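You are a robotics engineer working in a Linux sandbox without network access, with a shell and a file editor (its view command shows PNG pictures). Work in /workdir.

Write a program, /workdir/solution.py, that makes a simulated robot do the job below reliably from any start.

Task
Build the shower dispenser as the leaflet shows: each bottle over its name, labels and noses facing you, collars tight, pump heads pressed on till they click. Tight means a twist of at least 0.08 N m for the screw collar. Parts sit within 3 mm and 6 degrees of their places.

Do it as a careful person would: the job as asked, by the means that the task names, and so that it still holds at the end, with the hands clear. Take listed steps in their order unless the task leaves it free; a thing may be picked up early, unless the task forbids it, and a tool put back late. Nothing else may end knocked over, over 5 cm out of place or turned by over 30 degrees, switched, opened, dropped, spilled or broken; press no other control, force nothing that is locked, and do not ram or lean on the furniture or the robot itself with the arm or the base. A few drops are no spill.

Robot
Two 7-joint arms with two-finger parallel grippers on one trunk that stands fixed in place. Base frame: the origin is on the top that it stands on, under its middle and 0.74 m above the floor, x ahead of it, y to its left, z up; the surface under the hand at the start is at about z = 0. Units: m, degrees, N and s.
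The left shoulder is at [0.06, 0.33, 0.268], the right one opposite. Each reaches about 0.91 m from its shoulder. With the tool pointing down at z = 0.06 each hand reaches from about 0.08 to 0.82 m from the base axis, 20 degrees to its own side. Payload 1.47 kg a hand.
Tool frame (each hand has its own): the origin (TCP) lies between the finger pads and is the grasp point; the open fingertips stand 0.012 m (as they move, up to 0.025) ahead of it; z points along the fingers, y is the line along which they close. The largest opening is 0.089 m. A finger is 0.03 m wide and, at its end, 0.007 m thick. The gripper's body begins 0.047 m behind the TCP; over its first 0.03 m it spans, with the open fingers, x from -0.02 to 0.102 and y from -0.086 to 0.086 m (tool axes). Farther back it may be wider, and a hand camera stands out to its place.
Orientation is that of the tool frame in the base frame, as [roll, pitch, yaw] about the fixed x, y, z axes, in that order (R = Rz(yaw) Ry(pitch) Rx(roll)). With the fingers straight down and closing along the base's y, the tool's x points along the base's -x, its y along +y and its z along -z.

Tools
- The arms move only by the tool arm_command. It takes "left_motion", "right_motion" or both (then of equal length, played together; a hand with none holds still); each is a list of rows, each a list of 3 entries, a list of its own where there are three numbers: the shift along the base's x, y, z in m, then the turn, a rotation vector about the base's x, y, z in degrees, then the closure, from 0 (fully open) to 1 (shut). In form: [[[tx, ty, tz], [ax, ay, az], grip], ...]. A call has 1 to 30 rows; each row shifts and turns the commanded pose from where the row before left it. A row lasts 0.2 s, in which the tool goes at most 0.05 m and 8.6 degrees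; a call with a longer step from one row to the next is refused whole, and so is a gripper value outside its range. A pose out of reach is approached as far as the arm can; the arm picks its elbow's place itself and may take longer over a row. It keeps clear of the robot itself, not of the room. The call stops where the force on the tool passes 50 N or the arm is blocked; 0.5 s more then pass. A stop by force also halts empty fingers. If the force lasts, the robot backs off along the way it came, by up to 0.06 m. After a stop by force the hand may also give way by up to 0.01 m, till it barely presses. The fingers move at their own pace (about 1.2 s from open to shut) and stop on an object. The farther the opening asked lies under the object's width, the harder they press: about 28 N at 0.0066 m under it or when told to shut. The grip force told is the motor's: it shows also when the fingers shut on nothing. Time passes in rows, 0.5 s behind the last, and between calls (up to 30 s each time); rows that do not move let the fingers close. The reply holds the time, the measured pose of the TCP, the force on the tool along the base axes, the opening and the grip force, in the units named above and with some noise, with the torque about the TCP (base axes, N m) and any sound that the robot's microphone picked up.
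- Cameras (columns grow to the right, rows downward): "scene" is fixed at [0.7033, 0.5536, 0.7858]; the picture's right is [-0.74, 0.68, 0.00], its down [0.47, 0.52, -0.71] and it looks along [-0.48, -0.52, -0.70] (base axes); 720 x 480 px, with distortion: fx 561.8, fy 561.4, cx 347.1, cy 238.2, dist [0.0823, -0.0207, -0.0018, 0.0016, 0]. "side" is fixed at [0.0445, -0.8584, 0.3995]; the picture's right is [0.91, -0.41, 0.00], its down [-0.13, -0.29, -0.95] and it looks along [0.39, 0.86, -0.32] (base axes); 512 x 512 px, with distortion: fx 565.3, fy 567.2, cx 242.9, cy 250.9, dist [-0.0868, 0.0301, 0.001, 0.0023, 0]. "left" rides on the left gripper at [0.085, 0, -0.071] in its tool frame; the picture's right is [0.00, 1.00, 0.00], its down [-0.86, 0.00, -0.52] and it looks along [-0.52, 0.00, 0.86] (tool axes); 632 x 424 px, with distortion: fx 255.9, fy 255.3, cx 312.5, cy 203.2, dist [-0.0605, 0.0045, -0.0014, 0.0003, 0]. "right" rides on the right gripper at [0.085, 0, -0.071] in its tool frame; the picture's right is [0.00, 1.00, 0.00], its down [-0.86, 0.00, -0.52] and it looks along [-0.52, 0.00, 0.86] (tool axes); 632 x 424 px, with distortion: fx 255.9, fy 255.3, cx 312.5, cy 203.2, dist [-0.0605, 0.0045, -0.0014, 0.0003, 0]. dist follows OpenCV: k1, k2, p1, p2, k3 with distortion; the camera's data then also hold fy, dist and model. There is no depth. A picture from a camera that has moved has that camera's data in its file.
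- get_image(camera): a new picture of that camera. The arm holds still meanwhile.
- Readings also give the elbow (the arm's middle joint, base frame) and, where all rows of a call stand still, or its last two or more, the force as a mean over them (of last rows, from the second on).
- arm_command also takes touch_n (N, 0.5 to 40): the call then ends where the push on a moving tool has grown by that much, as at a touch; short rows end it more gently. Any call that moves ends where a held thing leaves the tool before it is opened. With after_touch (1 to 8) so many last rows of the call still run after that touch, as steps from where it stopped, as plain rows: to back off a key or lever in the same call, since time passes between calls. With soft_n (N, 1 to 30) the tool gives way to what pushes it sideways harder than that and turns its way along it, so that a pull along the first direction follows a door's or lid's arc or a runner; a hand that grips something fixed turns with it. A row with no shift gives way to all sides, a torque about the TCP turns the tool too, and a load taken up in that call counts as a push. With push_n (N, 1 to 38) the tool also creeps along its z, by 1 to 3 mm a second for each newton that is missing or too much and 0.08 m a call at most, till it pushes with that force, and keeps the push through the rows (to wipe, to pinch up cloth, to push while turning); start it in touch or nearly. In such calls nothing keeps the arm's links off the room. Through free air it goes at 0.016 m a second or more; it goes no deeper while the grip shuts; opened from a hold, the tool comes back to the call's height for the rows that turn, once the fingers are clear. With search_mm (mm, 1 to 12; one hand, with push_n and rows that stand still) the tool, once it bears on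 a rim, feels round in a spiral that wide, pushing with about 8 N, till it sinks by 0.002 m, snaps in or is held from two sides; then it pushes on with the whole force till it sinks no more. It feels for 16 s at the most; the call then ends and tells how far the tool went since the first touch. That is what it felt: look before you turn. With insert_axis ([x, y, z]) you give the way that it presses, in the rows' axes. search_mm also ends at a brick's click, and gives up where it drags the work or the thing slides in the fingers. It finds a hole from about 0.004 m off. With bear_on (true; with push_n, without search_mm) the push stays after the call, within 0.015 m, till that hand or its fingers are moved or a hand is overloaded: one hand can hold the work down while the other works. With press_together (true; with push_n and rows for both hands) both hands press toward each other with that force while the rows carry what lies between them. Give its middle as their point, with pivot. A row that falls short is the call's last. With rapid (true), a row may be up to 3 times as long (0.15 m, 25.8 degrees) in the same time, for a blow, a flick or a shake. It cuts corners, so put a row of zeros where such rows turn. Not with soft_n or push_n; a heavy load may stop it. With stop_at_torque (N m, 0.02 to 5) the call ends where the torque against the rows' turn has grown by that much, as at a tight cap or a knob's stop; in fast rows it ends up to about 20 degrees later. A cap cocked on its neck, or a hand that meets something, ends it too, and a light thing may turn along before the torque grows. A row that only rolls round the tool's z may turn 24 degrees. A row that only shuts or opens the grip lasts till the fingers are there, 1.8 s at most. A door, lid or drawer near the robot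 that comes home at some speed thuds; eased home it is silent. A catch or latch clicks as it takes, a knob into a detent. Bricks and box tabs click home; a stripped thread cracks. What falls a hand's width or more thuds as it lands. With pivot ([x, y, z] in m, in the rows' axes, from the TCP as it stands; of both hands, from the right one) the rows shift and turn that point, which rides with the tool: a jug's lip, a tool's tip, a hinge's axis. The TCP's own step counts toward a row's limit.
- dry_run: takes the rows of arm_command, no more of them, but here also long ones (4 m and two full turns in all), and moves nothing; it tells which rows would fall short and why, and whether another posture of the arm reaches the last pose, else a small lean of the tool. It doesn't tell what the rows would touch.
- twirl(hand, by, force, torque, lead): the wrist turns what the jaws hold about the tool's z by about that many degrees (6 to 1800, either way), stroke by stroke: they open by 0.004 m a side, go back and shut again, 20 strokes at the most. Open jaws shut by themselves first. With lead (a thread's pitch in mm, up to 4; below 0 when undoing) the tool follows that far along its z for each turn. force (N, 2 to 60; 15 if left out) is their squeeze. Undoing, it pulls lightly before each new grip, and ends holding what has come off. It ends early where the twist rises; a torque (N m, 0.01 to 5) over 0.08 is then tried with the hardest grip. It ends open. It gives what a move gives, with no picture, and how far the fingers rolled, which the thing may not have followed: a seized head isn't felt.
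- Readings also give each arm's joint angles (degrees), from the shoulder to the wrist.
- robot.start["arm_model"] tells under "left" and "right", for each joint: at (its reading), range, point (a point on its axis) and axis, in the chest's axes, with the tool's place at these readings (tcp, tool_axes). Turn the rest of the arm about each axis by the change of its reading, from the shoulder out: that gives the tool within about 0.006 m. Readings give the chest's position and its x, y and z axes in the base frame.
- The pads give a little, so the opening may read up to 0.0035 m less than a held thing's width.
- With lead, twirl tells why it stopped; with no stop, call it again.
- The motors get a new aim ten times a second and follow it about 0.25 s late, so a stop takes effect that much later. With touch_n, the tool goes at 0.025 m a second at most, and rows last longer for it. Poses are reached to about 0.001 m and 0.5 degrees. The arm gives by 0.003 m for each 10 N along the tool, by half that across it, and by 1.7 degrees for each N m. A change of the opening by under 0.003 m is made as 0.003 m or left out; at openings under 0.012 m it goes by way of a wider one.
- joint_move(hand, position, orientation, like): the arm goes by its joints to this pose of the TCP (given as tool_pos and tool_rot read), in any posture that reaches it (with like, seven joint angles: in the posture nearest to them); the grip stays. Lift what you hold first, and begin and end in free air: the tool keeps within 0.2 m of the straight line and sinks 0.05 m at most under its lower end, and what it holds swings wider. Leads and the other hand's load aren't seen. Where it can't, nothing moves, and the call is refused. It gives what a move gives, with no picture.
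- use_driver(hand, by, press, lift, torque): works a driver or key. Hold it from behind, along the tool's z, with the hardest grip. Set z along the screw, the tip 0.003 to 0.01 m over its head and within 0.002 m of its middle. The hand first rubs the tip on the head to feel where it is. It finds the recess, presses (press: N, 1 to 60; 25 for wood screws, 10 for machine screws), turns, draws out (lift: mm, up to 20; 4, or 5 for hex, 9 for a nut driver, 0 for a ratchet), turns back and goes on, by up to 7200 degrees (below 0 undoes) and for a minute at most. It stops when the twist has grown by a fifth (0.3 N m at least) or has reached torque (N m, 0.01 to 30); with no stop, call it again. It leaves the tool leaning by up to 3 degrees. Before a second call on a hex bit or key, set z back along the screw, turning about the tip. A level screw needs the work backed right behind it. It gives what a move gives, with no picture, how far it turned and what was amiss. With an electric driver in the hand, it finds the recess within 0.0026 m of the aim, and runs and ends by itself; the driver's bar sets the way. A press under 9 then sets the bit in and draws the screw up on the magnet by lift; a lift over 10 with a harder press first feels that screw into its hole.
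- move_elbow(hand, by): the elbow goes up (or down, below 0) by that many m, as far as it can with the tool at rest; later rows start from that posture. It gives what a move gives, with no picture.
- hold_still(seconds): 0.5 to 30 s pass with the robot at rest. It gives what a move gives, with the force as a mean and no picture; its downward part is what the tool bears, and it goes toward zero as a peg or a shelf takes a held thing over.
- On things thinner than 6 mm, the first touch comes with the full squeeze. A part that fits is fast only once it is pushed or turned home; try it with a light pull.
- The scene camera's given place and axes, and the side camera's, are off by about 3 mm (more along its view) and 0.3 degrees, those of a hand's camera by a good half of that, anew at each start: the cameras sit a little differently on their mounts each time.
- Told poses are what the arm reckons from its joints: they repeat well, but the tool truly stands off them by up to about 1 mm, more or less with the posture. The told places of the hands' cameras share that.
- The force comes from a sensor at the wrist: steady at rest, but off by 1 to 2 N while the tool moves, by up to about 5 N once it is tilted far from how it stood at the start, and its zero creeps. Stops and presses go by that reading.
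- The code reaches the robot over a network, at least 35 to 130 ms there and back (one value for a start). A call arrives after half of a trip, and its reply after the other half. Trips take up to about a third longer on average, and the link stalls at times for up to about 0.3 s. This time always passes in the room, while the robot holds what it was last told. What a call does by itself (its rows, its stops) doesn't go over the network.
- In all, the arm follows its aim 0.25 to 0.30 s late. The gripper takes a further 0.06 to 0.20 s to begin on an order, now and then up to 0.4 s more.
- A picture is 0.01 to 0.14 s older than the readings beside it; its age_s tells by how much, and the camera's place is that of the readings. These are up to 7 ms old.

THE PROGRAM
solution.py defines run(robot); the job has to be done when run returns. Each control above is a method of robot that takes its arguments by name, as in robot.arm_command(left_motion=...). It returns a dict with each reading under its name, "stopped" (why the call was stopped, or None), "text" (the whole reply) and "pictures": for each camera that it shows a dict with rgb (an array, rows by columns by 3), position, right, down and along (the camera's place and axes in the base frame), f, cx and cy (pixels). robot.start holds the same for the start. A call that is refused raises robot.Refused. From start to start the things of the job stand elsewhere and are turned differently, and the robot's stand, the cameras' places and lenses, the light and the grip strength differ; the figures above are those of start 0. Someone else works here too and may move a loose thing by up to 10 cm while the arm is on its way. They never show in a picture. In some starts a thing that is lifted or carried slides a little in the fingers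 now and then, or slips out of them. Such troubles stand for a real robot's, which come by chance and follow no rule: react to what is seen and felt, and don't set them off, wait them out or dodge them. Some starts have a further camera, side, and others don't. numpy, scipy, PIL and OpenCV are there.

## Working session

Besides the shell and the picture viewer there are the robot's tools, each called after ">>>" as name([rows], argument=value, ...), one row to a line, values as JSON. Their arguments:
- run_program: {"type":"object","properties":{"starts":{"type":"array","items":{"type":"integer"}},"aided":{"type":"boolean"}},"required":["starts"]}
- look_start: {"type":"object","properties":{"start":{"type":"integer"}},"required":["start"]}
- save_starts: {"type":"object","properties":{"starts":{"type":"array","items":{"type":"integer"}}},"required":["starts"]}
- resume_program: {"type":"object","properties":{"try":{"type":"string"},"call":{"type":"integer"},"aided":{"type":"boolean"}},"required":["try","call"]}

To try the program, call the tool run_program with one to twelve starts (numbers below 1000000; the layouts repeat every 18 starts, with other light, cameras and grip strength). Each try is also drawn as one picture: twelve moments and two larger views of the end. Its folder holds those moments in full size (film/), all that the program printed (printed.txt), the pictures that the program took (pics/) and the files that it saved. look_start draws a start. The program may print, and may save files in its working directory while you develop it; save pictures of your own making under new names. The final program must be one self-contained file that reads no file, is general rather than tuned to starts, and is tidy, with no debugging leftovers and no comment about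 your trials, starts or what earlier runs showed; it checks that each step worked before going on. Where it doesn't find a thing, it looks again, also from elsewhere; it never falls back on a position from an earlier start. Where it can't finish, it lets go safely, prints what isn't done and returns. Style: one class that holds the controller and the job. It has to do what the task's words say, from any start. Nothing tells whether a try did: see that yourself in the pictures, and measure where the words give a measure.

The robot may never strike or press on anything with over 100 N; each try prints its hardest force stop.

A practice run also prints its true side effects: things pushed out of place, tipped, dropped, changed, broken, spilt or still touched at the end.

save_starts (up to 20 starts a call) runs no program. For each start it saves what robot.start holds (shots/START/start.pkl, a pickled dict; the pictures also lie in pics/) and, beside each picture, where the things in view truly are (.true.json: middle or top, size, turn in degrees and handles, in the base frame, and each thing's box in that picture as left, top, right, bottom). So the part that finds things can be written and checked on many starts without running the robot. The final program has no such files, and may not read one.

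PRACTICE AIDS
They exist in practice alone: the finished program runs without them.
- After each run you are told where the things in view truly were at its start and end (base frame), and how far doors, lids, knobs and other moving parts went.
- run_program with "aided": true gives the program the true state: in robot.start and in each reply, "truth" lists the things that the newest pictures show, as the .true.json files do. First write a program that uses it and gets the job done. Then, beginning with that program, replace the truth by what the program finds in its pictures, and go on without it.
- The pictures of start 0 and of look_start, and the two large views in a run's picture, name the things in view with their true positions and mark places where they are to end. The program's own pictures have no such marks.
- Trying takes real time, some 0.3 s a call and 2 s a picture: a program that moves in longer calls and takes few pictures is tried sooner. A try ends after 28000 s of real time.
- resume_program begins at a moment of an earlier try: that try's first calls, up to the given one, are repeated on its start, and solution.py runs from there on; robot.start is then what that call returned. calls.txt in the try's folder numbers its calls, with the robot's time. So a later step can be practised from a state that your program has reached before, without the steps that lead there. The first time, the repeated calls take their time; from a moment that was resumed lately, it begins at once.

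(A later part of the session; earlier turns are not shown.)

```bash
cd /workdir && wc -l src/*.py && cat src/g_job.py
```

```text
  134 src/a_geom.py
   30 src/b_colour.py
  186 src/b_shapes.py
   85 src/c_fit.py
   34 src/c_print.py
  232 src/c_search.py
  142 src/d_arm.py
  193 src/e_motion.py
  206 src/f_see.py
  393 src/g_job.py
 1635 total
    # Handling

    def way_to_grip(self, part):
        """The best way to take up a part, if there is any: best so that it can be fitted at once."""
        options, best = [], None
        for grip in GRIPS[part.kind] + (pinches(part) if part.kind in ("collar", "head") else []):
            tool = part.pose @ grip.frame
            tilt = angle(tool[:3, 2], -Z)
            cost = grip.cost + tilt / 25 + 3 * abs(tool[2, 1]) + CHANCE.uniform(0, 2 * part.failures)
            options += [(cost + 3 * rank + 5 * (not final), hand, grip, final) for final in {False, grip.final and part.sure}
                        for rank, hand in enumerate(self.hands_for(middle_of(part))) if tilt < 62]
        for cost, hand, grip, final in sorted(options, key=lambda option: option[0]):
            if best and best.cost <= cost:
                break
            way, offset = self.approach(hand, part, grip), inverse(grip.frame)
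            if way and not (best and best.cost <= cost + way.cost):
                way.cost, way.final = cost + way.cost, final
                if self.seating(hand, part, offset) is not None if final else self.detour(hand, part, offset, grip.rest):
                    best = way
        return best

    def detour(self, hand, part, offset, rest):
        """The move that gets a badly held part ready for a better grip, if there is any."""
        if part.kind != "pump" and self.free_place(hand, part, offset, rest) is not None:
            return self.set_down
        if rest is None and part.kind in ("pump", "collar", "head") and self.meeting(hand, part, offset):
            return self.hand_over
        return None

    def approach(self, hand, part, grip):
        """How wide the jaws can open on their way to a grip, and how tight that gets; None if too tight."""
        tool, others = part.pose @ grip.frame, self.without(part)
        shut = new_hand(tool, grip.width + 0.002)
        skin = carry(tool, shut.shape.skin)
        if skin[:, 2].min() < 0.002 or min(gap([part], skin).min(), gap([shut], carry(part.pose, part.shape.skin)).min()) < 0:
            return None
        closed = self.stance(hand, tool, grip.width, others)
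        if closed < 0.002 or any(self.stance(hand, moved(tool @ shift(0, 0, -0.07), rise * Z), grip.width + 0.02, self.things)
                                 < 0.004 + 0.1 * rise for rise in (0, 0.14)):
            return None
        for spare in (0.024, 0.016, 0.01, 0.006):
            poses = [new_hand(tool @ shift(0, 0, -back), grip.width + spare) for back in (0, 0.015, 0.03, 0.05)]
            room = min(closed, clearance(poses, others))
            if room > 0.002 and min(gap([part], carry(pose.pose, pose.shape.skin)).min() for pose in poses) > 0.001:
                return Record(hand=hand, grip=grip, opening=grip.width + spare,
                              cost=max(0.006 - room, 0) / 0.003 + (0.024 - spare) / 0.012)
        return None

    def take(self, part, way):
        """Grips a part where it lies and lifts it clear."""
        hand = way.hand
        self.park(partner(hand))
        self.travel(hand, part.pose @ way.grip.frame @ shift(0, 0, -0.07))
        self.jaws(hand, way.opening)
        self.check(part, [self.picture(hand)], spread(0.7, 0.7, 0.3, 0.1, 0.1, 1), (4, 3, 2, 2), 0.45 * part.quality)
        self.close_on(hand, part, way)
        rise = ENTRIES["pump"][0] if part.kind == "pump" else 0.025
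        self.glide(hand, moved(self.tool(hand), rise * Z), 0.01)

    def close_on(self, hand, part, way):
        goal = part.pose @ way.grip.frame
        self.glide(hand, goal @ shift(0, 0, -0.06))
        self.lower(hand, goal)
        bumped = np.linalg.norm(change(self.tool(hand), goal)[0]) > 0.003
        if not bumped:
            self.jaws(hand, 0)
        if bumped or not (way.grip.width - 0.005 if way.grip.rest is None else 0.01) < self.opening(hand) < way.grip.width + 0.003:
            self.jaws(hand, way.opening)
            self.glide(hand, goal @ shift(0, 0, -0.07), 0.01)
            raise RuntimeError(f"the {hand} hand didn't get hold of a {part.kind}")
        offset = inverse(self.tool(hand)) @ part.pose
        offset[1, 3] -= (offset @ way.grip.contact)[1, 3]
        self.loads[hand] = Record(thing=part, offset=offset, final=way.final, grip=way.grip)

    def let_go(self, hand):
        """Opens the jaws and draws them off what they held."""
        load = self.loads.pop(hand)
        self.jaws(hand, load.grip.width + 0.01)
        self.glide(hand, self.tool(hand) @ shift(0, 0, -0.07 if load.thing.kind in BOTTLES else -0.045), 0.008)

    def free_place(self, hand, part, offset, rest):
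        """A pose on the bare table in which a hand can put a part down: upright, if no other rest is given."""
        others, rest = self.without(part), np.eye(4) if rest is None else rest
        if clearance([new_hand(rest @ inverse(offset), 0.024)], []) < 0.0015:
            return None
        spots = np.stack(np.meshgrid(np.arange(0.18, 0.47, 0.02), np.arange(-0.52, 0.53, 0.02), 0.004), -1).reshape(-1, 3)
        room = gap(others, spots, 0.09) - np.linalg.norm(part.shape.corners[:, :2], axis=1).max()
        merit = room - 0.15 * abs(np.linalg.norm(spots - self.arms[hand].points[0] * (1, 1, 0), axis=1) - 0.3)
        for index in [index for index in np.argsort(-merit) if room[index] > 0.012][:60:3]:
            for yaw in range(0, 360, 30):
                pose = shift(*spots[index, :2], 0) @ turn(Z, yaw) @ rest
                tool = pose @ inverse(offset)
                if self.stance(hand, tool, 0.06, others) > 0.001 and all(
                        self.stance(hand, above, 0.089, others) > 0.016
                        for above in (tool @ shift(0, 0, -0.07), moved(tool, 0.025 * Z), moved(tool, 0.15 * Z))):
                    return pose
        return None

    def set_down(self, hand):
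        """Stands what a hand holds on a free place of the table."""
        load = self.loads[hand]
        place = self.free_place(hand, load.thing, load.offset, load.grip.rest)
        if place is None:
            raise RuntimeError(f"there is no room to set the {load.thing.kind} down")
        self.travel(hand, moved(place, 0.04 * Z) @ inverse(load.offset))
        self.check_load(hand, [self.picture(hand)])
        self.glide(hand, moved(place, 0.025 * Z) @ inverse(load.offset))
        self.lower(hand, moved(place, -0.006 * Z) @ inverse(load.offset), 4)
        self.let_go(hand)

    def meeting(self, giver, part, offset):
        """Where and how the other hand can take a part over so as to fit it."""
        taker, others = partner(giver), self.without(part)
        for grip in sorted((grip for grip in GRIPS[part.kind] if grip.final), key=lambda g: g.cost + 9 * g.frame[2, 2]):
            hands = new_hand(inverse(offset), 0.04), new_hand(grip.frame, grip.width + 0.016)
            if gap(hands[:1], carry(hands[1].pose, hands[1].shape.skin)).min() < 0.0025 or (
                    self.seating(taker, part, inverse(grip.frame)) is None):
                continue
            across = along((0, 0, 0), Y if giver == "right" else -Y) @ inverse(
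                along((0, 0, 0), hands[0].pose[:3, 2] - hands[1].pose[:3, 2]))
            for place, roll in itertools.product(MEETING_PLACES, range(0, 360, 30)):
                pose = shift(place) @ turn(Y, roll) @ across
                tools = pose @ inverse(offset), pose @ grip.frame
                if max(tool[2, 2] for tool in tools) < 0.2 and all(
                        self.stance(hand, tool @ shift(0, 0, -back), 0.05, others) > 0.022
                        for hand, tool in zip((giver, taker), tools) for back in (0, 0.07)):
                    return Record(pose=pose, grip=grip, opening=grip.width + 0.016, final=True)
        return None

    def hand_over(self, giver):
        """Passes a part to the other hand, which takes it the right way up."""
        taker, load = partner(giver), self.loads[giver]
        part = load.thing
        self.check_load(giver, [self.picture(giver)])
        way = self.meeting(giver, part, load.offset)
        if way is None:
            raise RuntimeError(f"the hands can't pass the {part.kind} over")
        self.travel(giver, way.pose @ inverse(load.offset))
        self.travel(taker, part.pose @ way.grip.frame @ shift(0, 0, -0.07))
        self.jaws(taker, way.opening)
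        self.check_load(giver, [self.picture(hand) for hand in HANDS])
        self.close_on(taker, part, way)
        self.let_go(giver)
        self.park(giver)

    def pick_up(self, kinds):
        """Takes up one of the loose parts of some kinds, first those that stand and lie near."""
        loose = [thing for thing in self.things if thing.kind in kinds and thing.slot is None]
        for part in sorted(loose, key=lambda thing: 9 * thing.failures - (thing.pose[2, 2] > 0.9)
                           + np.linalg.norm(middle_of(thing) - middle_of(self.holder))):
            self.study(part)
            way = self.way_to_grip(part)
            part.failures += 1
            if way:
                self.take(part, way)
                part.failures -= 1
                return
        raise RuntimeError(f"there is no {'way to grip a' if loose else 'loose'} {' or '.join(kinds)}")

    def fetch(self, kinds):
        """Gets a part of some kinds into a hand that can fit it; returns that hand."""
        for _ in range(8):
            hand, load = next(iter(self.loads.items()), (None, None))
            if hand is None:
                self.pick_up(kinds)
            elif load.final and self.seating(hand, load.thing, load.offset) is not None:
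                return hand
            else:
                (self.detour(hand, load.thing, load.offset, load.grip.rest) or self.set_down)(hand)
        raise RuntimeError(f"no hand gets a good grip on a {' or '.join(kinds)}")

    # The job

    def seated(self, kind, slot):
        return next((thing for thing in self.things if thing.kind == kind and thing.slot == slot), None)

    def slot_for(self, kind):
        if kind in BOTTLES:
            return BOTTLES.index(kind)
        return 1 if kind == "bar" else next(slot for slot in range(3) if self.seated(kind, slot) is None)

    def support(self, kind, slot):
        """The thing that a part is centred on."""
        return self.seated({"pump": BOTTLES[slot], "collar": "pump", "head": "pump"}.get(kind), slot) or self.holder

    def seat(self, kind, slot):
        """The pose in which a part comes to rest."""
        pose, support = self.holder.pose @ shift(POCKETS[slot] * MM, 0, SEATS[kind]), self.support(kind, slot)
        if support is not self.holder:
            pose[:2, 3] = carry(support.pose, (SEATS[kind] - support.pose[2, 3]) * Z)[:2]
        return pose

    def seating(self, hand, part, offset):
        """How a hand has to turn a part about its axis to fit it; None if it can't."""
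        seat, others = self.seat(part.kind, self.slot_for(part.kind)), self.without(part)
        turns = [turn(Z, yaw) for yaw in range(0, 360, {0: 15, 2: 180}.get(part.shape.symmetry, 360))]
        width = GRIPS[part.kind][0].width + 0.01
        for spin in sorted(turns, key=lambda spin: (seat @ spin @ inverse(offset))[0, 0]):
            tool = seat @ spin @ inverse(offset)
            hover = moved(tool, ENTRIES[part.kind][0] * Z)
            if tool[2, 2] < -0.7 and all(self.stance(hand, pose, width, others) > least for pose, least in (
                    (tool, 0.001), (hover, 0.004), (moved(hover @ shift(0, 0, -0.05), 0.05 * Z), 0.019))):
                return spin
        return None

    def turn_holder(self):
        """Slides the holder round on the table till its names face the robot."""
        for _ in range(7):
            path = slide_path(self.holder, self.without(self.holder))
            offset, spin = change(self.holder.pose, path[-1])
            if (abs(spin[2]) < 2.5 and np.linalg.norm(offset) < 0.04) or any(t.slot is not None for t in self.things):
                return
            self.slide_holder(path)
        raise RuntimeError("the holder doesn't face the robot")

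    def holder_grip(self, path):
        """The hand and the grip on a wall between the pockets that get farthest along a path, and how far."""
        best, others = None, self.without(self.holder)
        for hand, x, yaw in itertools.product(self.hands_for(middle_of(self.holder)), (-0.033, 0.033), (90, 270)):
            frame, count = shift(x, 0, 0.044) @ down(yaw), 0
            joints = posture(self.arms[hand], self.holder.pose @ frame)
            for pose in [self.holder.pose] + path if joints is not None else ():
                joints = posture(self.arms[hand], pose @ frame, joints)
                if joints is None or self.forearm_room(hand, joints, others) < 0.005 or clearance(
                        [new_hand(moved(pose @ frame, rise * Z), 0.034) for rise in (0, 0.04)], others) < 0.008:
                    break
                count += 1
            if count > 1 and (best is None or count - 1 > best[2]):
                best = hand, frame, count - 1
        if best is None:
            raise RuntimeError("there is no way to grip the holder")
        return best

    def slide_holder(self, path):
        """Slides the holder along a path as far as one grip goes, bearing half of its weight."""
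        holder = self.holder
        hand, frame, count = self.holder_grip(path)
        self.park(partner(hand))
        self.travel(hand, moved(holder.pose @ frame, 0.14 * Z))
        self.jaws(hand, 0.034)
        self.check(holder, [self.picture(hand)], spread(2, 2, 0.05, 0.02, 0.02, 1), least=0.25)
        try:
            self.glide(hand, moved(holder.pose @ frame, 0.13 * Z))
            self.glide(hand, moved(holder.pose @ frame, 0.04 * Z), 0.01)
            if self.lower(hand, holder.pose @ frame):
                raise RuntimeError("the fingers don't enter the holder's pockets")
            idle = self.force(hand)[2]
            self.jaws(hand, 0)
            if abs(self.opening(hand) - 0.017) > 0.004:
                raise RuntimeError("the fingers didn't get hold of the holder")
            goals = path[:count]
            for first in list(range(0, count, 6)) + [count - 1] * 2:
                borne = idle - self.force(hand)[2]
                steps = [(np.clip(8 - borne, -10, 10) * 0.0003 * Z, np.zeros(3))]
                grip = inverse(holder.pose) @ self.tool(hand)
                for start, end in itertools.pairwise([holder.pose] + goals[first:first + 6]):
                    offset, spin = change(start @ grip, end @ grip)
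                    steps += [(offset / 3, spin / 3)] * 3
                self.rows(hand, steps)
                holder.pose = upright(self.tool(hand) @ inverse(grip))
                holder.pose[2, 3] = 0
                self.check(holder, [self.picture(hand)], spread(3, 3, 0.05, 0.02, 0.02, 10), (16, 12, 9, 6, 4, 3, 2))
                if np.linalg.norm(change(holder.pose, goals[-1])[1]) < 1 and first + 6 >= count:
                    break
        finally:
            self.jaws(hand, 0.03)
            self.glide(hand, moved(self.tool(hand), 0.13 * Z), 0.01)
        self.check(holder, self.circle(holder, [hand]), LEVEL, least=0.25)

    def insert(self, hand):
        """Lowers the held part into its place, aiming by the hand's camera and then by feel."""
        load = self.loads[hand]
        part, entries, slot = load.thing, ENTRIES[load.thing.kind], self.slot_for(load.thing.kind)
        spin = self.seating(hand, part, load.offset)

        def aim(height):
            return moved(self.seat(part.kind, slot) @ spin, height * Z) @ inverse(load.offset)

        self.park(partner(hand))
        self.travel(hand, aim(entries[0] + 0.015))
        for attempt in range(3):
            for entry in entries:
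                for _ in range(3):
                    views = [self.picture(hand)]
                    self.check_load(hand, views)
                    self.check(self.support(part.kind, slot), views, spread(1, 1, 0.1, 0.05, 0.05, 0.3))
                    offset, twisted = change(self.tool(hand), aim(entry))
                    if np.linalg.norm(offset) < 0.002 and np.linalg.norm(twisted) < 2:
                        break
                    self.glide(hand, moved(aim(entry), max(-offset[2], 0) * Z), 0.005)
                    self.lower(hand, aim(entry))
                self.glide(hand, aim(entry))
                if entry != entries[-1] and self.lower(hand, aim(entries[-1]), 3):
                    break
            else:
                self.lower(hand, aim(-0.004))
                if part.pose[2, 3] > SEATS[part.kind] + 0.0025:
                    self.stay(hand, 5, push_n=9, search_mm=4, insert_axis=[0, 0, -1])
                if part.pose[2, 3] < SEATS[part.kind] + 0.0025:
                    part.slot = slot
                    if part.kind == "head":
                        part.done = self.push_home(hand)
                    self.let_go(hand)
                    part.pose = self.seat(part.kind, slot) @ spin
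                    return
            self.glide(hand, moved(self.tool(hand), (SEATS[part.kind] + entries[0] - part.pose[2, 3]) * Z), 0.005)
        load.final = False
        raise RuntimeError(f"a {part.kind} doesn't go into its place")

    def push_home(self, hand):
        """Presses down till something clicks."""
        for force in (20, 30, 38, 38):
            self.stay(hand, 10, push_n=force, insert_axis=[0, 0, -1])
            if "click" in self.now["text"]:
                return True
        return False

    def over(self, part, height, opening):
        """Takes the nearer hand, fingers down, over a seated part and measures the part; returns the hand."""
        for hand, yaw in itertools.product(self.hands_for(middle_of(part)), (0, 20, -20, 180)):
            goal = shift(part.pose[:3, 3] + height * Z) @ down(yaw)
            if self.stance(hand, goal, opening, self.things) > 0.004:
                self.park(partner(hand))
                self.travel(hand, goal)
                self.jaws(hand, opening)
                return hand
        raise RuntimeError(f"no hand gets over a {part.kind}")

    def tighten(self, collar):
        """Screws a collar down till the twist rises with the collar at the end of its thread."""
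        hand = self.over(collar, 0.07, 0.044)
        self.check(collar, [self.picture(hand)], spread(0.7, 0.7, 2, 0.5, 0.5, 1))
        goal = self.tool(hand)
        goal[:3, 3] = collar.pose[:3, 3] + (0.006 + fingertip(0.032)) * Z
        try:
            self.glide(hand, moved(goal, 0.035 * Z))
            if self.lower(hand, goal):
                raise RuntimeError("the fingers don't get round a collar")
            for _ in range(3):
                self.call("twirl", hand, dict(hand=hand, by=1300, force=15, torque=0.15, lead=3))
                twisted = "twist" in (self.now["stopped"] or "")
                if self.now["stopped"]:
                    break
        finally:
            self.jaws(hand, 0.044)
            self.glide(hand, moved(self.tool(hand), 0.05 * Z), 0.008)
        collar.pose[2, 3] = COLLAR_TIGHT
        self.check(collar, [self.picture(hand)], spread(0.5, 0.5, 6, 0.5, 0.5, 1), (12, 9, 6, 4, 3, 2))
        if not twisted or collar.pose[2, 3] > COLLAR_TIGHT + 0.002:
            raise RuntimeError("a collar didn't come tight")

    def press(self, head):
        """Presses a head on with the shut fingertips till it clicks."""
        hand = self.over(head, 0.065, 0)
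        self.lower(hand, moved(self.tool(hand), -0.035 * Z))
        clicked = self.push_home(hand)
        self.glide(hand, moved(self.tool(hand), 0.04 * Z), 0.008)
        if not clicked:
            raise RuntimeError("a head didn't click")

    def do_step(self, kinds):
        """Fits one more part of some kinds."""
        part = next((thing for thing in self.things if thing.slot is not None and not thing.done), None)
        if part is None:
            hand = self.fetch(kinds)
            part = self.loads[hand].thing
            self.insert(hand)
        if part.kind == "collar":
            self.tighten(part)
        if part.kind == "head" and not part.done:
            self.press(part)
        part.done = True

    def run(self):
        left, failures, lost = list(STEPS), 0, True
        while left and failures < 3:
            try:
                if lost:
                    self.survey()
                    self.turn_holder()
                self.do_step(left[0])
                left, failures, lost = left[1:], 0, False
            except RuntimeError as trouble:
                print(f"Trouble: {trouble}.")
                failures, lost = failures + 1, True
        for hand in HANDS:
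            self.rise(hand)
            self.park(hand)
        print("Not done: " + ", ".join("bottle" if kinds is BOTTLES else kinds[0] for kinds in left) if left else "The dispenser is built.")


def run(robot):
    Dispenser(robot).run()
```

```bash
cd /workdir && cat src/e_motion.py src/d_arm.py
```

```text
FACING = -90
PARKED = {"left": shift(0.24, 0.5, 0.38) @ down(240), "right": shift(0.24, -0.5, 0.38) @ down(-240)}
SURVEYS = (((0.36, -0.05, 90), (0.36, 0.18, 90), (0.45, 0.3, 180), (0.36, 0.17, 270), (0.36, 0.45, 270)),
           ((0.3, 0.02, 30), (0.48, 0.1, 130), (0.3, 0.12, 180), (0.5, 0.38, 220), (0.28, 0.42, 280)))
CAMERA_PLACE, CAMERA_SLANT, TABLE_TINT = np.array([0.085, 0, -0.071]), 31, np.array([1.13, 1.03, 0.84])
COUNTS = {"leaflet": 1, "holder": 1, "pump board": 1, "bottle board": 1, "pump": 3, "bar": 1,
          "green": 1, "brown": 1, "cream": 1, "collar": 3, "head": 3}
LEAST_QUALITY = {**dict.fromkeys(COUNTS, 0.27), "cream": 0.2, "bottle board": 0.2, "leaflet": 0.22, "bar": 0.22, "pump": 0.22}
SEATS = {**dict.fromkeys(BOTTLES, 0.014), "bar": 0.121, "pump": 0.149, "collar": 0.1405, "head": 0.18}
ENTRIES = {**dict.fromkeys(BOTTLES, (0.036,)), "bar": (0.042,), "pump": (0.135, 0.042), "collar": (0.054,),
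           "head": (0.016,)}
MEETING_PLACES = ((0.33, 0, 0.3), (0.4, 0, 0.33), (0.3, 0, 0.38))
COLLAR_TIGHT, HEAD_HOME = 0.1315, 0.173
STEPS = [BOTTLES] * 3 + [("bar",)] + [("pump",)] * 3 + [("collar",)] * 3 + [("head",)] * 3


class Dispenser:
    """The controller and the job. A step that goes wrong raises RuntimeError and is tried anew."""

    def __init__(self, robot):
        self.robot, self.now = robot, robot.start
        self.arms = {hand: arm_model(robot.start, hand) for hand in HANDS}
        self.closure = dict.fromkeys(HANDS, 0.0)
        self.loads = {}
        self.trims = {hand: np.eye(4) for hand in HANDS}
        self.tints = {hand: [] for hand in HANDS}
        self.things = [new_thing("column", shift(*arm.points[0, :2], 0)) for arm in self.arms.values()]
        self.things.append(new_thing("mast", shift(0.04, 0, 0)))
        self.parked = {hand: self.body(hand, PARKED[hand]) for hand in HANDS}
        self.holder, self.calibrated, self.surveys, self.decoys = None, False, 0, []

    # Moving

    def tool(self, hand):
        frame = shift(self.now[f"{hand}_tool_pos"])
        frame[:3, :3] = Rotation.from_euler("xyz", self.now[f"{hand}_tool_rot"], degrees=True).as_matrix()
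        return frame

    def joints(self, hand):
        return np.array(self.now[f"{hand}_joint angles"], float)

    def opening(self, hand):
        return self.now[f"{hand}_opening"]

    def force(self, hand):
        return np.array(self.now[f"{hand}_force"])

    def without(self, *things):
        return [other for other in self.things if all(other is not thing for thing in things)]

    def call(self, control, hand, arguments):
        """Runs a control of the robot and keeps track of what the hands hold."""
        self.now = getattr(self.robot, control)(**arguments)
        for holder, load in list(self.loads.items()):
            load.thing.pose = self.tool(holder) @ load.offset
            if self.opening(holder) < 0.004 or (holder == hand and "left the tool" in (self.now["stopped"] or "")):
                del self.loads[holder]
                self.things = self.without(load.thing)
                raise RuntimeError(f"the {load.thing.kind} slipped out of the {holder} hand")

    def rows(self, hand, steps, **options):
        motion = [[list(map(float, offset)), list(map(float, spin)), self.closure[hand]] for offset, spin in steps]
        self.call("arm_command", hand, {f"{hand}_motion": motion, **options})

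    def stay(self, hand, count, **options):
        self.rows(hand, [(np.zeros(3), np.zeros(3))] * count, **options)

    def jaws(self, hand, opening, **options):
        self.closure[hand] = float(np.clip(1 - opening / 0.089, 0, 1))
        self.stay(hand, 8 if options else 1, **options)

    def line(self, hand, goal, step):
        offset, spin = change(self.tool(hand), goal)
        count = int(np.ceil(max(np.linalg.norm(offset) / step, np.linalg.norm(spin) / 5, 1)))
        return [(offset / count, spin / count)] * count

    def glide(self, hand, goal, step=0.02, **options):
        """Moves straight to a pose; with touch_n, tells whether a touch ended the move."""
        steps = self.line(hand, goal, step)
        for first in range(0, len(steps), 30):
            self.rows(hand, steps[first:first + 30], **options)
            if self.now["stopped"] and "touch_n" in options:
                return True
            if self.now["stopped"]:
                raise RuntimeError(f"the {hand} arm was stopped: {self.now['stopped']}")
        return False

    def lower(self, hand, goal, force=5):
        """Feels its way to a pose; tells whether something holds the tool up."""
        for _ in range(4):
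            before = self.force(hand)
            way = unit(change(self.tool(hand), goal)[0])
            if not self.glide(hand, goal, 0.002, touch_n=force):
                return False
            if (before - self.force(hand)) @ way > 0.4 * force:
                break
        return True

    def body(self, hand, tool=None):
        """An arm as it stands, or at a tool pose: hand, forearm and upper arm."""
        _, points, axes = forward(self.arms[hand], self.joints(hand) if tool is None else posture(self.arms[hand], tool))
        return [new_hand(self.tool(hand) if tool is None else tool, self.opening(hand)), forearm(points, axes),
                new_thing("limb", along(points[1], points[3] - points[1]))]

    def obstacles(self, hand, *ignored):
        load = [self.loads[hand].thing] if hand in self.loads else []
        return self.without(*load, *ignored) + self.body(partner(hand))

    def room(self, hand, joints, tool=None, obstacles=None):
        """Clearance of an arm and its load in a posture."""
        frame, points, axes = forward(self.arms[hand], joints)
        frame = frame if tool is None else tool
        obstacles = self.obstacles(hand) if obstacles is None else obstacles
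        movers = [new_hand(frame, self.opening(hand))]
        if hand in self.loads:
            movers.append(new_thing(self.loads[hand].thing.kind, frame @ self.loads[hand].offset))
        unseen = frame[2, 3] - 0.28 if not self.surveys else 1
        return min(unseen, clearance(movers, obstacles), self.forearm_room(hand, joints, obstacles))

    def forearm_room(self, hand, joints, obstacles):
        _, points, axes = forward(self.arms[hand], joints)
        return clearance([forearm(points, axes)],
                         [thing for thing in obstacles if thing.kind not in ("column", "mast")])

    def stance(self, hand, tool, opening, obstacles):
        """Clearance of an empty hand at a pose; below zero where the arm can't get there."""
        joints, obstacles = posture(self.arms[hand], tool), obstacles + self.parked[partner(hand)]
        if joints is None or self.forearm_room(hand, joints, obstacles) < 0.005:
            return -1.0
        return clearance([new_hand(tool, opening)], obstacles)

    def shafts(self, hand, frame, joints, obstacles):
        """Poses and postures in free air that lie straight above a pose."""
        least = min(self.room(hand, joints, frame, obstacles), 0.004) - 0.003
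        for rise in np.arange(0, 0.3, 0.02):
            above = moved(frame, rise * Z)
            joints = posture(self.arms[hand], above, joints) if rise else joints
            room = -1 if joints is None else self.room(hand, joints, above, obstacles)
            if room < least:
                return
            if room > 0.018 and round(rise / 0.02) % 2 == 0:
                yield rise, above, joints

    def travel(self, hand, goal, needed=True):
        """Takes the tool to a pose through free air, no higher than it has to; tells whether it got there."""
        joints, obstacles = posture(self.arms[hand], goal), self.obstacles(hand)
        starts = list(self.shafts(hand, self.tool(hand), self.joints(hand), obstacles))
        least = 0.012 if starts else min(self.room(hand, self.joints(hand)) - 0.006, 0.012)
        starts = starts or [(0, self.tool(hand), self.joints(hand))]
        ends = [] if joints is None else list(self.shafts(hand, goal, joints, obstacles))
        for start, end in sorted(itertools.product(starts, ends), key=lambda pair: pair[0][0] + pair[1][0]):
            shares = np.linspace(0, 1, int(np.abs(end[2] - start[2]).max() / 5) + 3)[1:-1]
            if all(self.room(hand, start[2] + share * (end[2] - start[2]), None, obstacles) > min(
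                    least + 0.1 * min(share, 1 - share), 0.028) for share in sorted(shares, key=lambda s: abs(s - 0.5))):
                if start[0]:
                    self.glide(hand, start[1])
                if self.swing(hand, *end[1:]):
                    if end[0]:
                        self.glide(hand, goal)
                    return True
                break
        if needed:
            raise RuntimeError(f"the {hand} arm finds no free way")
        return False

    def swing(self, hand, goal, joints):
        """Moves by the joints; tells whether the robot would."""
        axes = goal[:3, :3]
        angles = [heading([axes[2, 2], axes[2, 1]]), heading([np.hypot(*axes[:2, 0]), -axes[2, 0]]), heading(axes[:, 0])]
        if np.hypot(*axes[:2, 0]) < 1e-4:
            angles[0], angles[2] = heading([axes[1, 1], -axes[1, 2]]), 0.0
        try:
            self.call("joint_move", hand, dict(hand=hand, position=goal[:3, 3].tolist(),
                                               orientation=list(map(float, angles)), like=joints.tolist()))
        except self.robot.Refused:
            return False
        if self.now["stopped"]:
            raise RuntimeError(f"the {hand} arm was stopped: {self.now['stopped']}")
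        return True

    def rise(self, hand):
        """Lifts the tool straight up, over all that stands on the table."""
        lack = 0.33 - self.tool(hand)[2, 3]
        if lack > 0.005:
            self.glide(hand, moved(self.tool(hand), lack * Z), 0.015)

    def park(self, hand):
        if np.linalg.norm(change(self.tool(hand), PARKED[hand])[0]) > 0.02:
            self.travel(hand, PARKED[hand])

    def hands_for(self, place):
        return sorted(HANDS, key=lambda hand: np.linalg.norm(place - self.arms[hand].points[0]))

def partner(hand):
    return HANDS[1 - HANDS.index(hand)]


def arm_model(start, hand):
    model = start["arm_model"][hand]
    chest, tool = shift(start["chest position"]), shift(model["tcp"])
    chest[:3, :3], tool[:3, :3] = np.transpose(start["chest axes"]), np.transpose(model["tool_axes"])
    return Record(at=np.array(model["at"]), limits=np.array(model["range"]), points=carry(chest, model["point"]),
                  axes=unit(model["axis"] @ chest[:3, :3].T), tool=chest @ tool)


def forward(arm, joints):
    """The tool's pose and each joint's point and axis at some joint angles."""
    frame, points, axes = np.eye(4), [], []
    for point, axis, by in zip(arm.points, arm.axes, joints - arm.at):
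        points.append(carry(frame, point))
        axes.append(frame[:3, :3] @ axis)
        step = turn(axis, by)
        step[:3, 3] = point - step[:3, :3] @ point
        frame = frame @ step
    return frame @ arm.tool, np.array(points), np.array(axes)


def forearm(points, axes):
    return new_thing("limb", along(points[5], axes[4] * (axes[4] @ (points[3] - points[5]))))


def posture(arm, goal, near=None):
    """Joint angles for a tool pose, near the given ones or else with the elbow up; None if there are none."""
    if near is None:
        joints = np.array([heading(goal[:3, 3] - arm.points[0]) * arm.axes[0, 2], -10, 0, 125, 0, 60, 0.0])
        frame, _, axes = forward(arm, joints)
        joints[6] = heading([frame[:3, 0] @ goal[:3, 0], np.cross(frame[:3, 0], goal[:3, 0]) @ axes[6]])
    else:
        joints = near.copy()
    ease = np.array([1, 1, 0.15, 1, 1, 1, 1])
    for _ in range(50):
        frame, points, axes = forward(arm, joints)
        offset, spin = change(frame, goal)
        error = np.r_[offset, 0.3 * np.radians(spin)]
        if np.linalg.norm(error) < 5e-4:
            joints = wrap(joints) if near is None else joints
            spare = np.minimum(joints - arm.limits[:, 0], arm.limits[:, 1] - joints)
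            return joints if (spare > (8, 5, 5, 2, 8, 5, 8)).all() and joints[3] > 25 else None
        slopes = np.vstack([np.cross(axes, frame[:3, 3] - points).T, 0.3 * axes.T]) * ease
        step = np.degrees(ease * (slopes.T @ np.linalg.solve(slopes @ slopes.T + 2e-4 * np.eye(6), error)))
        joints = joints + step * min(1, 30 / np.abs(step).max())
    return None


def grips(final, cost, width, contacts, bites, closings, tilts=(0,), asides=(0,)):
    """Ways to grip a part across its axis, from millimetres and degrees; the first of each kind are the best.

    The bite is how far the fingertips reach past the place of contact. A final grip is one that the part
    can be fitted with.
    """
    ways = []
    for place, bite, closing, tilt, aside in itertools.product(contacts, bites, closings, tilts, asides):
        contact = shift(np.array(place) * MM) @ down(closing - 90, tilt)
        ways.append(Record(final=final, rest=None, width=width * MM, contact=contact,
                           frame=contact @ shift(aside * MM, 0, bite * MM - fingertip(width * MM)),
                           cost=cost + (place != contacts[0]) + (bites[0] - bite) / 6 + abs(aside) / 20))
    return ways


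ROUND, SQUARE, LEANS = range(0, 360, 15), range(0, 360, 90), range(-30, 31, 10)
STEEP, FROM_BELOW = (-55, -42, 42, 55), (*range(70, 140, 15), 160, 180, -160, *range(-70, -140, -15))
BAR_PLACES = [(x, 0, 4) for x in (0, -66, 66)]
GRIPS = {
    **dict.fromkeys(BOTTLES, grips(True, 0, 46, [(0, 0, 100)], (23,), (90, 270), (0, 12, -12))
                    + grips(False, 0, 46, [(0, 0, 100)], (23,), (0, 180))
                    + grips(False, 1, 46, [(0, 0, z) for z in (70, 85, 55)], (9, 3, -6), SQUARE, (30, -30, *STEEP))
                    + grips(False, 4, 46, [(0, 0, 82)], (12, -2), SQUARE, (70, -70, 80, -80, 90, -90))),
    "bar": grips(True, 0, 40, BAR_PLACES, (6.5, 4.5, 2.3), (90, 270), LEANS[1:-1])
    + grips(True, 1, 40, BAR_PLACES, (0,), (90, 270), (30, -30, 38, -38)),
    "pump": grips(True, 0, 14, [(0, 0, 9)], (4.5,), ROUND) + grips(False, 0, 15, [(0, 0, -16)], (4, 1), ROUND, FROM_BELOW, (0, 4, -4)),
    "collar": grips(True, 0, 32, [(0, 0, 15)], (9, 6, 3), ROUND, LEANS) + grips(False, 0, 32, [(0, 0, 18)], (5, 2), ROUND, STEEP)
    + grips(False, 0, 32, [(0, 0, 5)], (5, 2), ROUND, FROM_BELOW, (0, 9, -9)),
    "head": grips(True, 0, 24, [(0, 0, 17)], (9, 6, 3.5), (0, 180), LEANS)
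    + grips(True, 0.5, 24, [(0, 0, 17)], (8, 3.5), (20, -20, 160, 200), LEANS)
    + grips(False, 0, 24, [(0, 0, 17)], (4, 1), (0, 20, 40, -20, -40, 180, 160, 140, 200, 220), (*LEANS, *STEEP), (0, 8, -8))
    + grips(False, 1, 55, [(0, -15.5, 17)], (4, 1), (90, 270), (*LEANS, *STEEP))
    + grips(False, 0, 16, [(0, 0, 5)], (4.5, 2), ROUND, FROM_BELOW, (0, 6, -6, 10, -10)),
}


def pinches(part):
    """Rough grips on a small part, whichever way it lies: good enough to lay it down elsewhere."""
    rest = moved(part.pose, -part.pose[:3, 3])
    rest[2, 3] = -carry(rest, part.shape.corners)[:, 2].min()
    ways = []
    for yaw, pitch, roll in itertools.product(range(0, 360, 20), (0, 15, -15, 30, -30), (0, 15, -15, 28, -28)):
        axes = shift(part.shape.middle * Z) @ inverse(moved(rest, -rest[:3, 3])) @ down(yaw, pitch) @ turn(X, roll)
        local = carry(inverse(axes), part.shape.skin)
        span = local[abs(local[:, 0]) < 0.017, 1]
        width, contact = np.ptp(span), axes @ shift(0, (span.min() + span.max()) / 2, 0)
        ways += [Record(final=False, rest=rest, width=width, contact=contact, cost=width / 0.003 - bite / 0.003,
                        frame=contact @ shift(0, 0, bite - fingertip(width)))
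                 for bite, widest in ((0.005, 0.036), (0.002, 0.036), (-0.002, 0.0238)) if width < widest]
    return ways


def floor_room(things, points):
    """How far points lie from the footprints of some things."""
    cell, corner = 0.004, np.array([-0.1, -0.6])
    taken = np.zeros((225, 300), np.uint8)
    taken[0, 0] = 1
    for thing in things:
        for piece in thing.shape.solids:
            footprint = ((carry(thing.pose, piece.corners)[:, :2] - corner) / cell).round().astype(np.int32)
            cv2.fillConvexPoly(taken, cv2.convexHull(footprint[:, ::-1].copy()), 1)
    room = cell * (ndimage.distance_transform_edt(1 - taken) - ndimage.distance_transform_edt(taken))
    return ndimage.map_coordinates(room, np.moveaxis((points - corner) / cell, -1, 0), order=1, cval=-1)


def slide_path(holder, obstacles):
    """Poses by which the holder slides, with the most room, till it stands well with its names to the robot."""
    steps, yaws = np.arange(-12, 13) * 0.015, FACING + np.arange(0, 360, 10)
    places = holder.pose[:2, 3] + np.stack(np.meshgrid(steps, steps, indexing="ij"), -1)
    spots = np.stack(np.meshgrid(np.linspace(-0.125, 0.125, 15), np.linspace(-0.045, 0.045, 5), 0), -1).reshape(-1, 3)
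    covered = np.array([places[:, :, None] + carry(turn(Z, yaw), spots)[:, :2] for yaw in yaws])
    least = floor_room(obstacles, covered).min(-1)
    beyond = np.maximum(abs(places - (0.36, 0)) - (0.05, 0.08), 0).sum(-1)
    price = 1 + (np.maximum(0.025 - least, 0) / 0.006) ** 2 + 100 * np.maximum(beyond - 0.08, 0)
    price[:, (0, -1)] = price[:, :, (0, -1)] = np.inf
    ending = np.full(price.shape, np.inf)
    ending[0] = 300 * beyond + 150 * np.maximum(0.05 - least[0], 0)
    for kinds, wanted in ((("collar", "head"), 0.11), (BOTTLES + ("leaflet",), 0.07)):
        room = floor_room([thing for thing in obstacles if thing.kind in kinds], covered[0]).min(-1)
        ending[0] += (np.maximum(wanted - room, 0) / 0.012) ** 2
    moves = [sign * axis for axis in np.eye(3, dtype=int) for sign in (1, -1)]
    total = ending
    for _ in range(80):
        total = np.minimum.reduce([total] + [np.roll(total + price, -move, (0, 1, 2)) for move in moves])
    path = [np.array([round((heading(holder.pose[:3, 0]) - FACING) / 10) % 36, 12, 12])]
    while total[tuple(path[-1])] < ending[tuple(path[-1])]:
        path.append(min(((path[-1] + move) % price.shape for move in moves),
                        key=lambda node: total[tuple(node)] + price[tuple(node)]))
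    return [shift(*places[i, j], 0) @ turn(Z, yaws[k]) for k, i, j in path]
```

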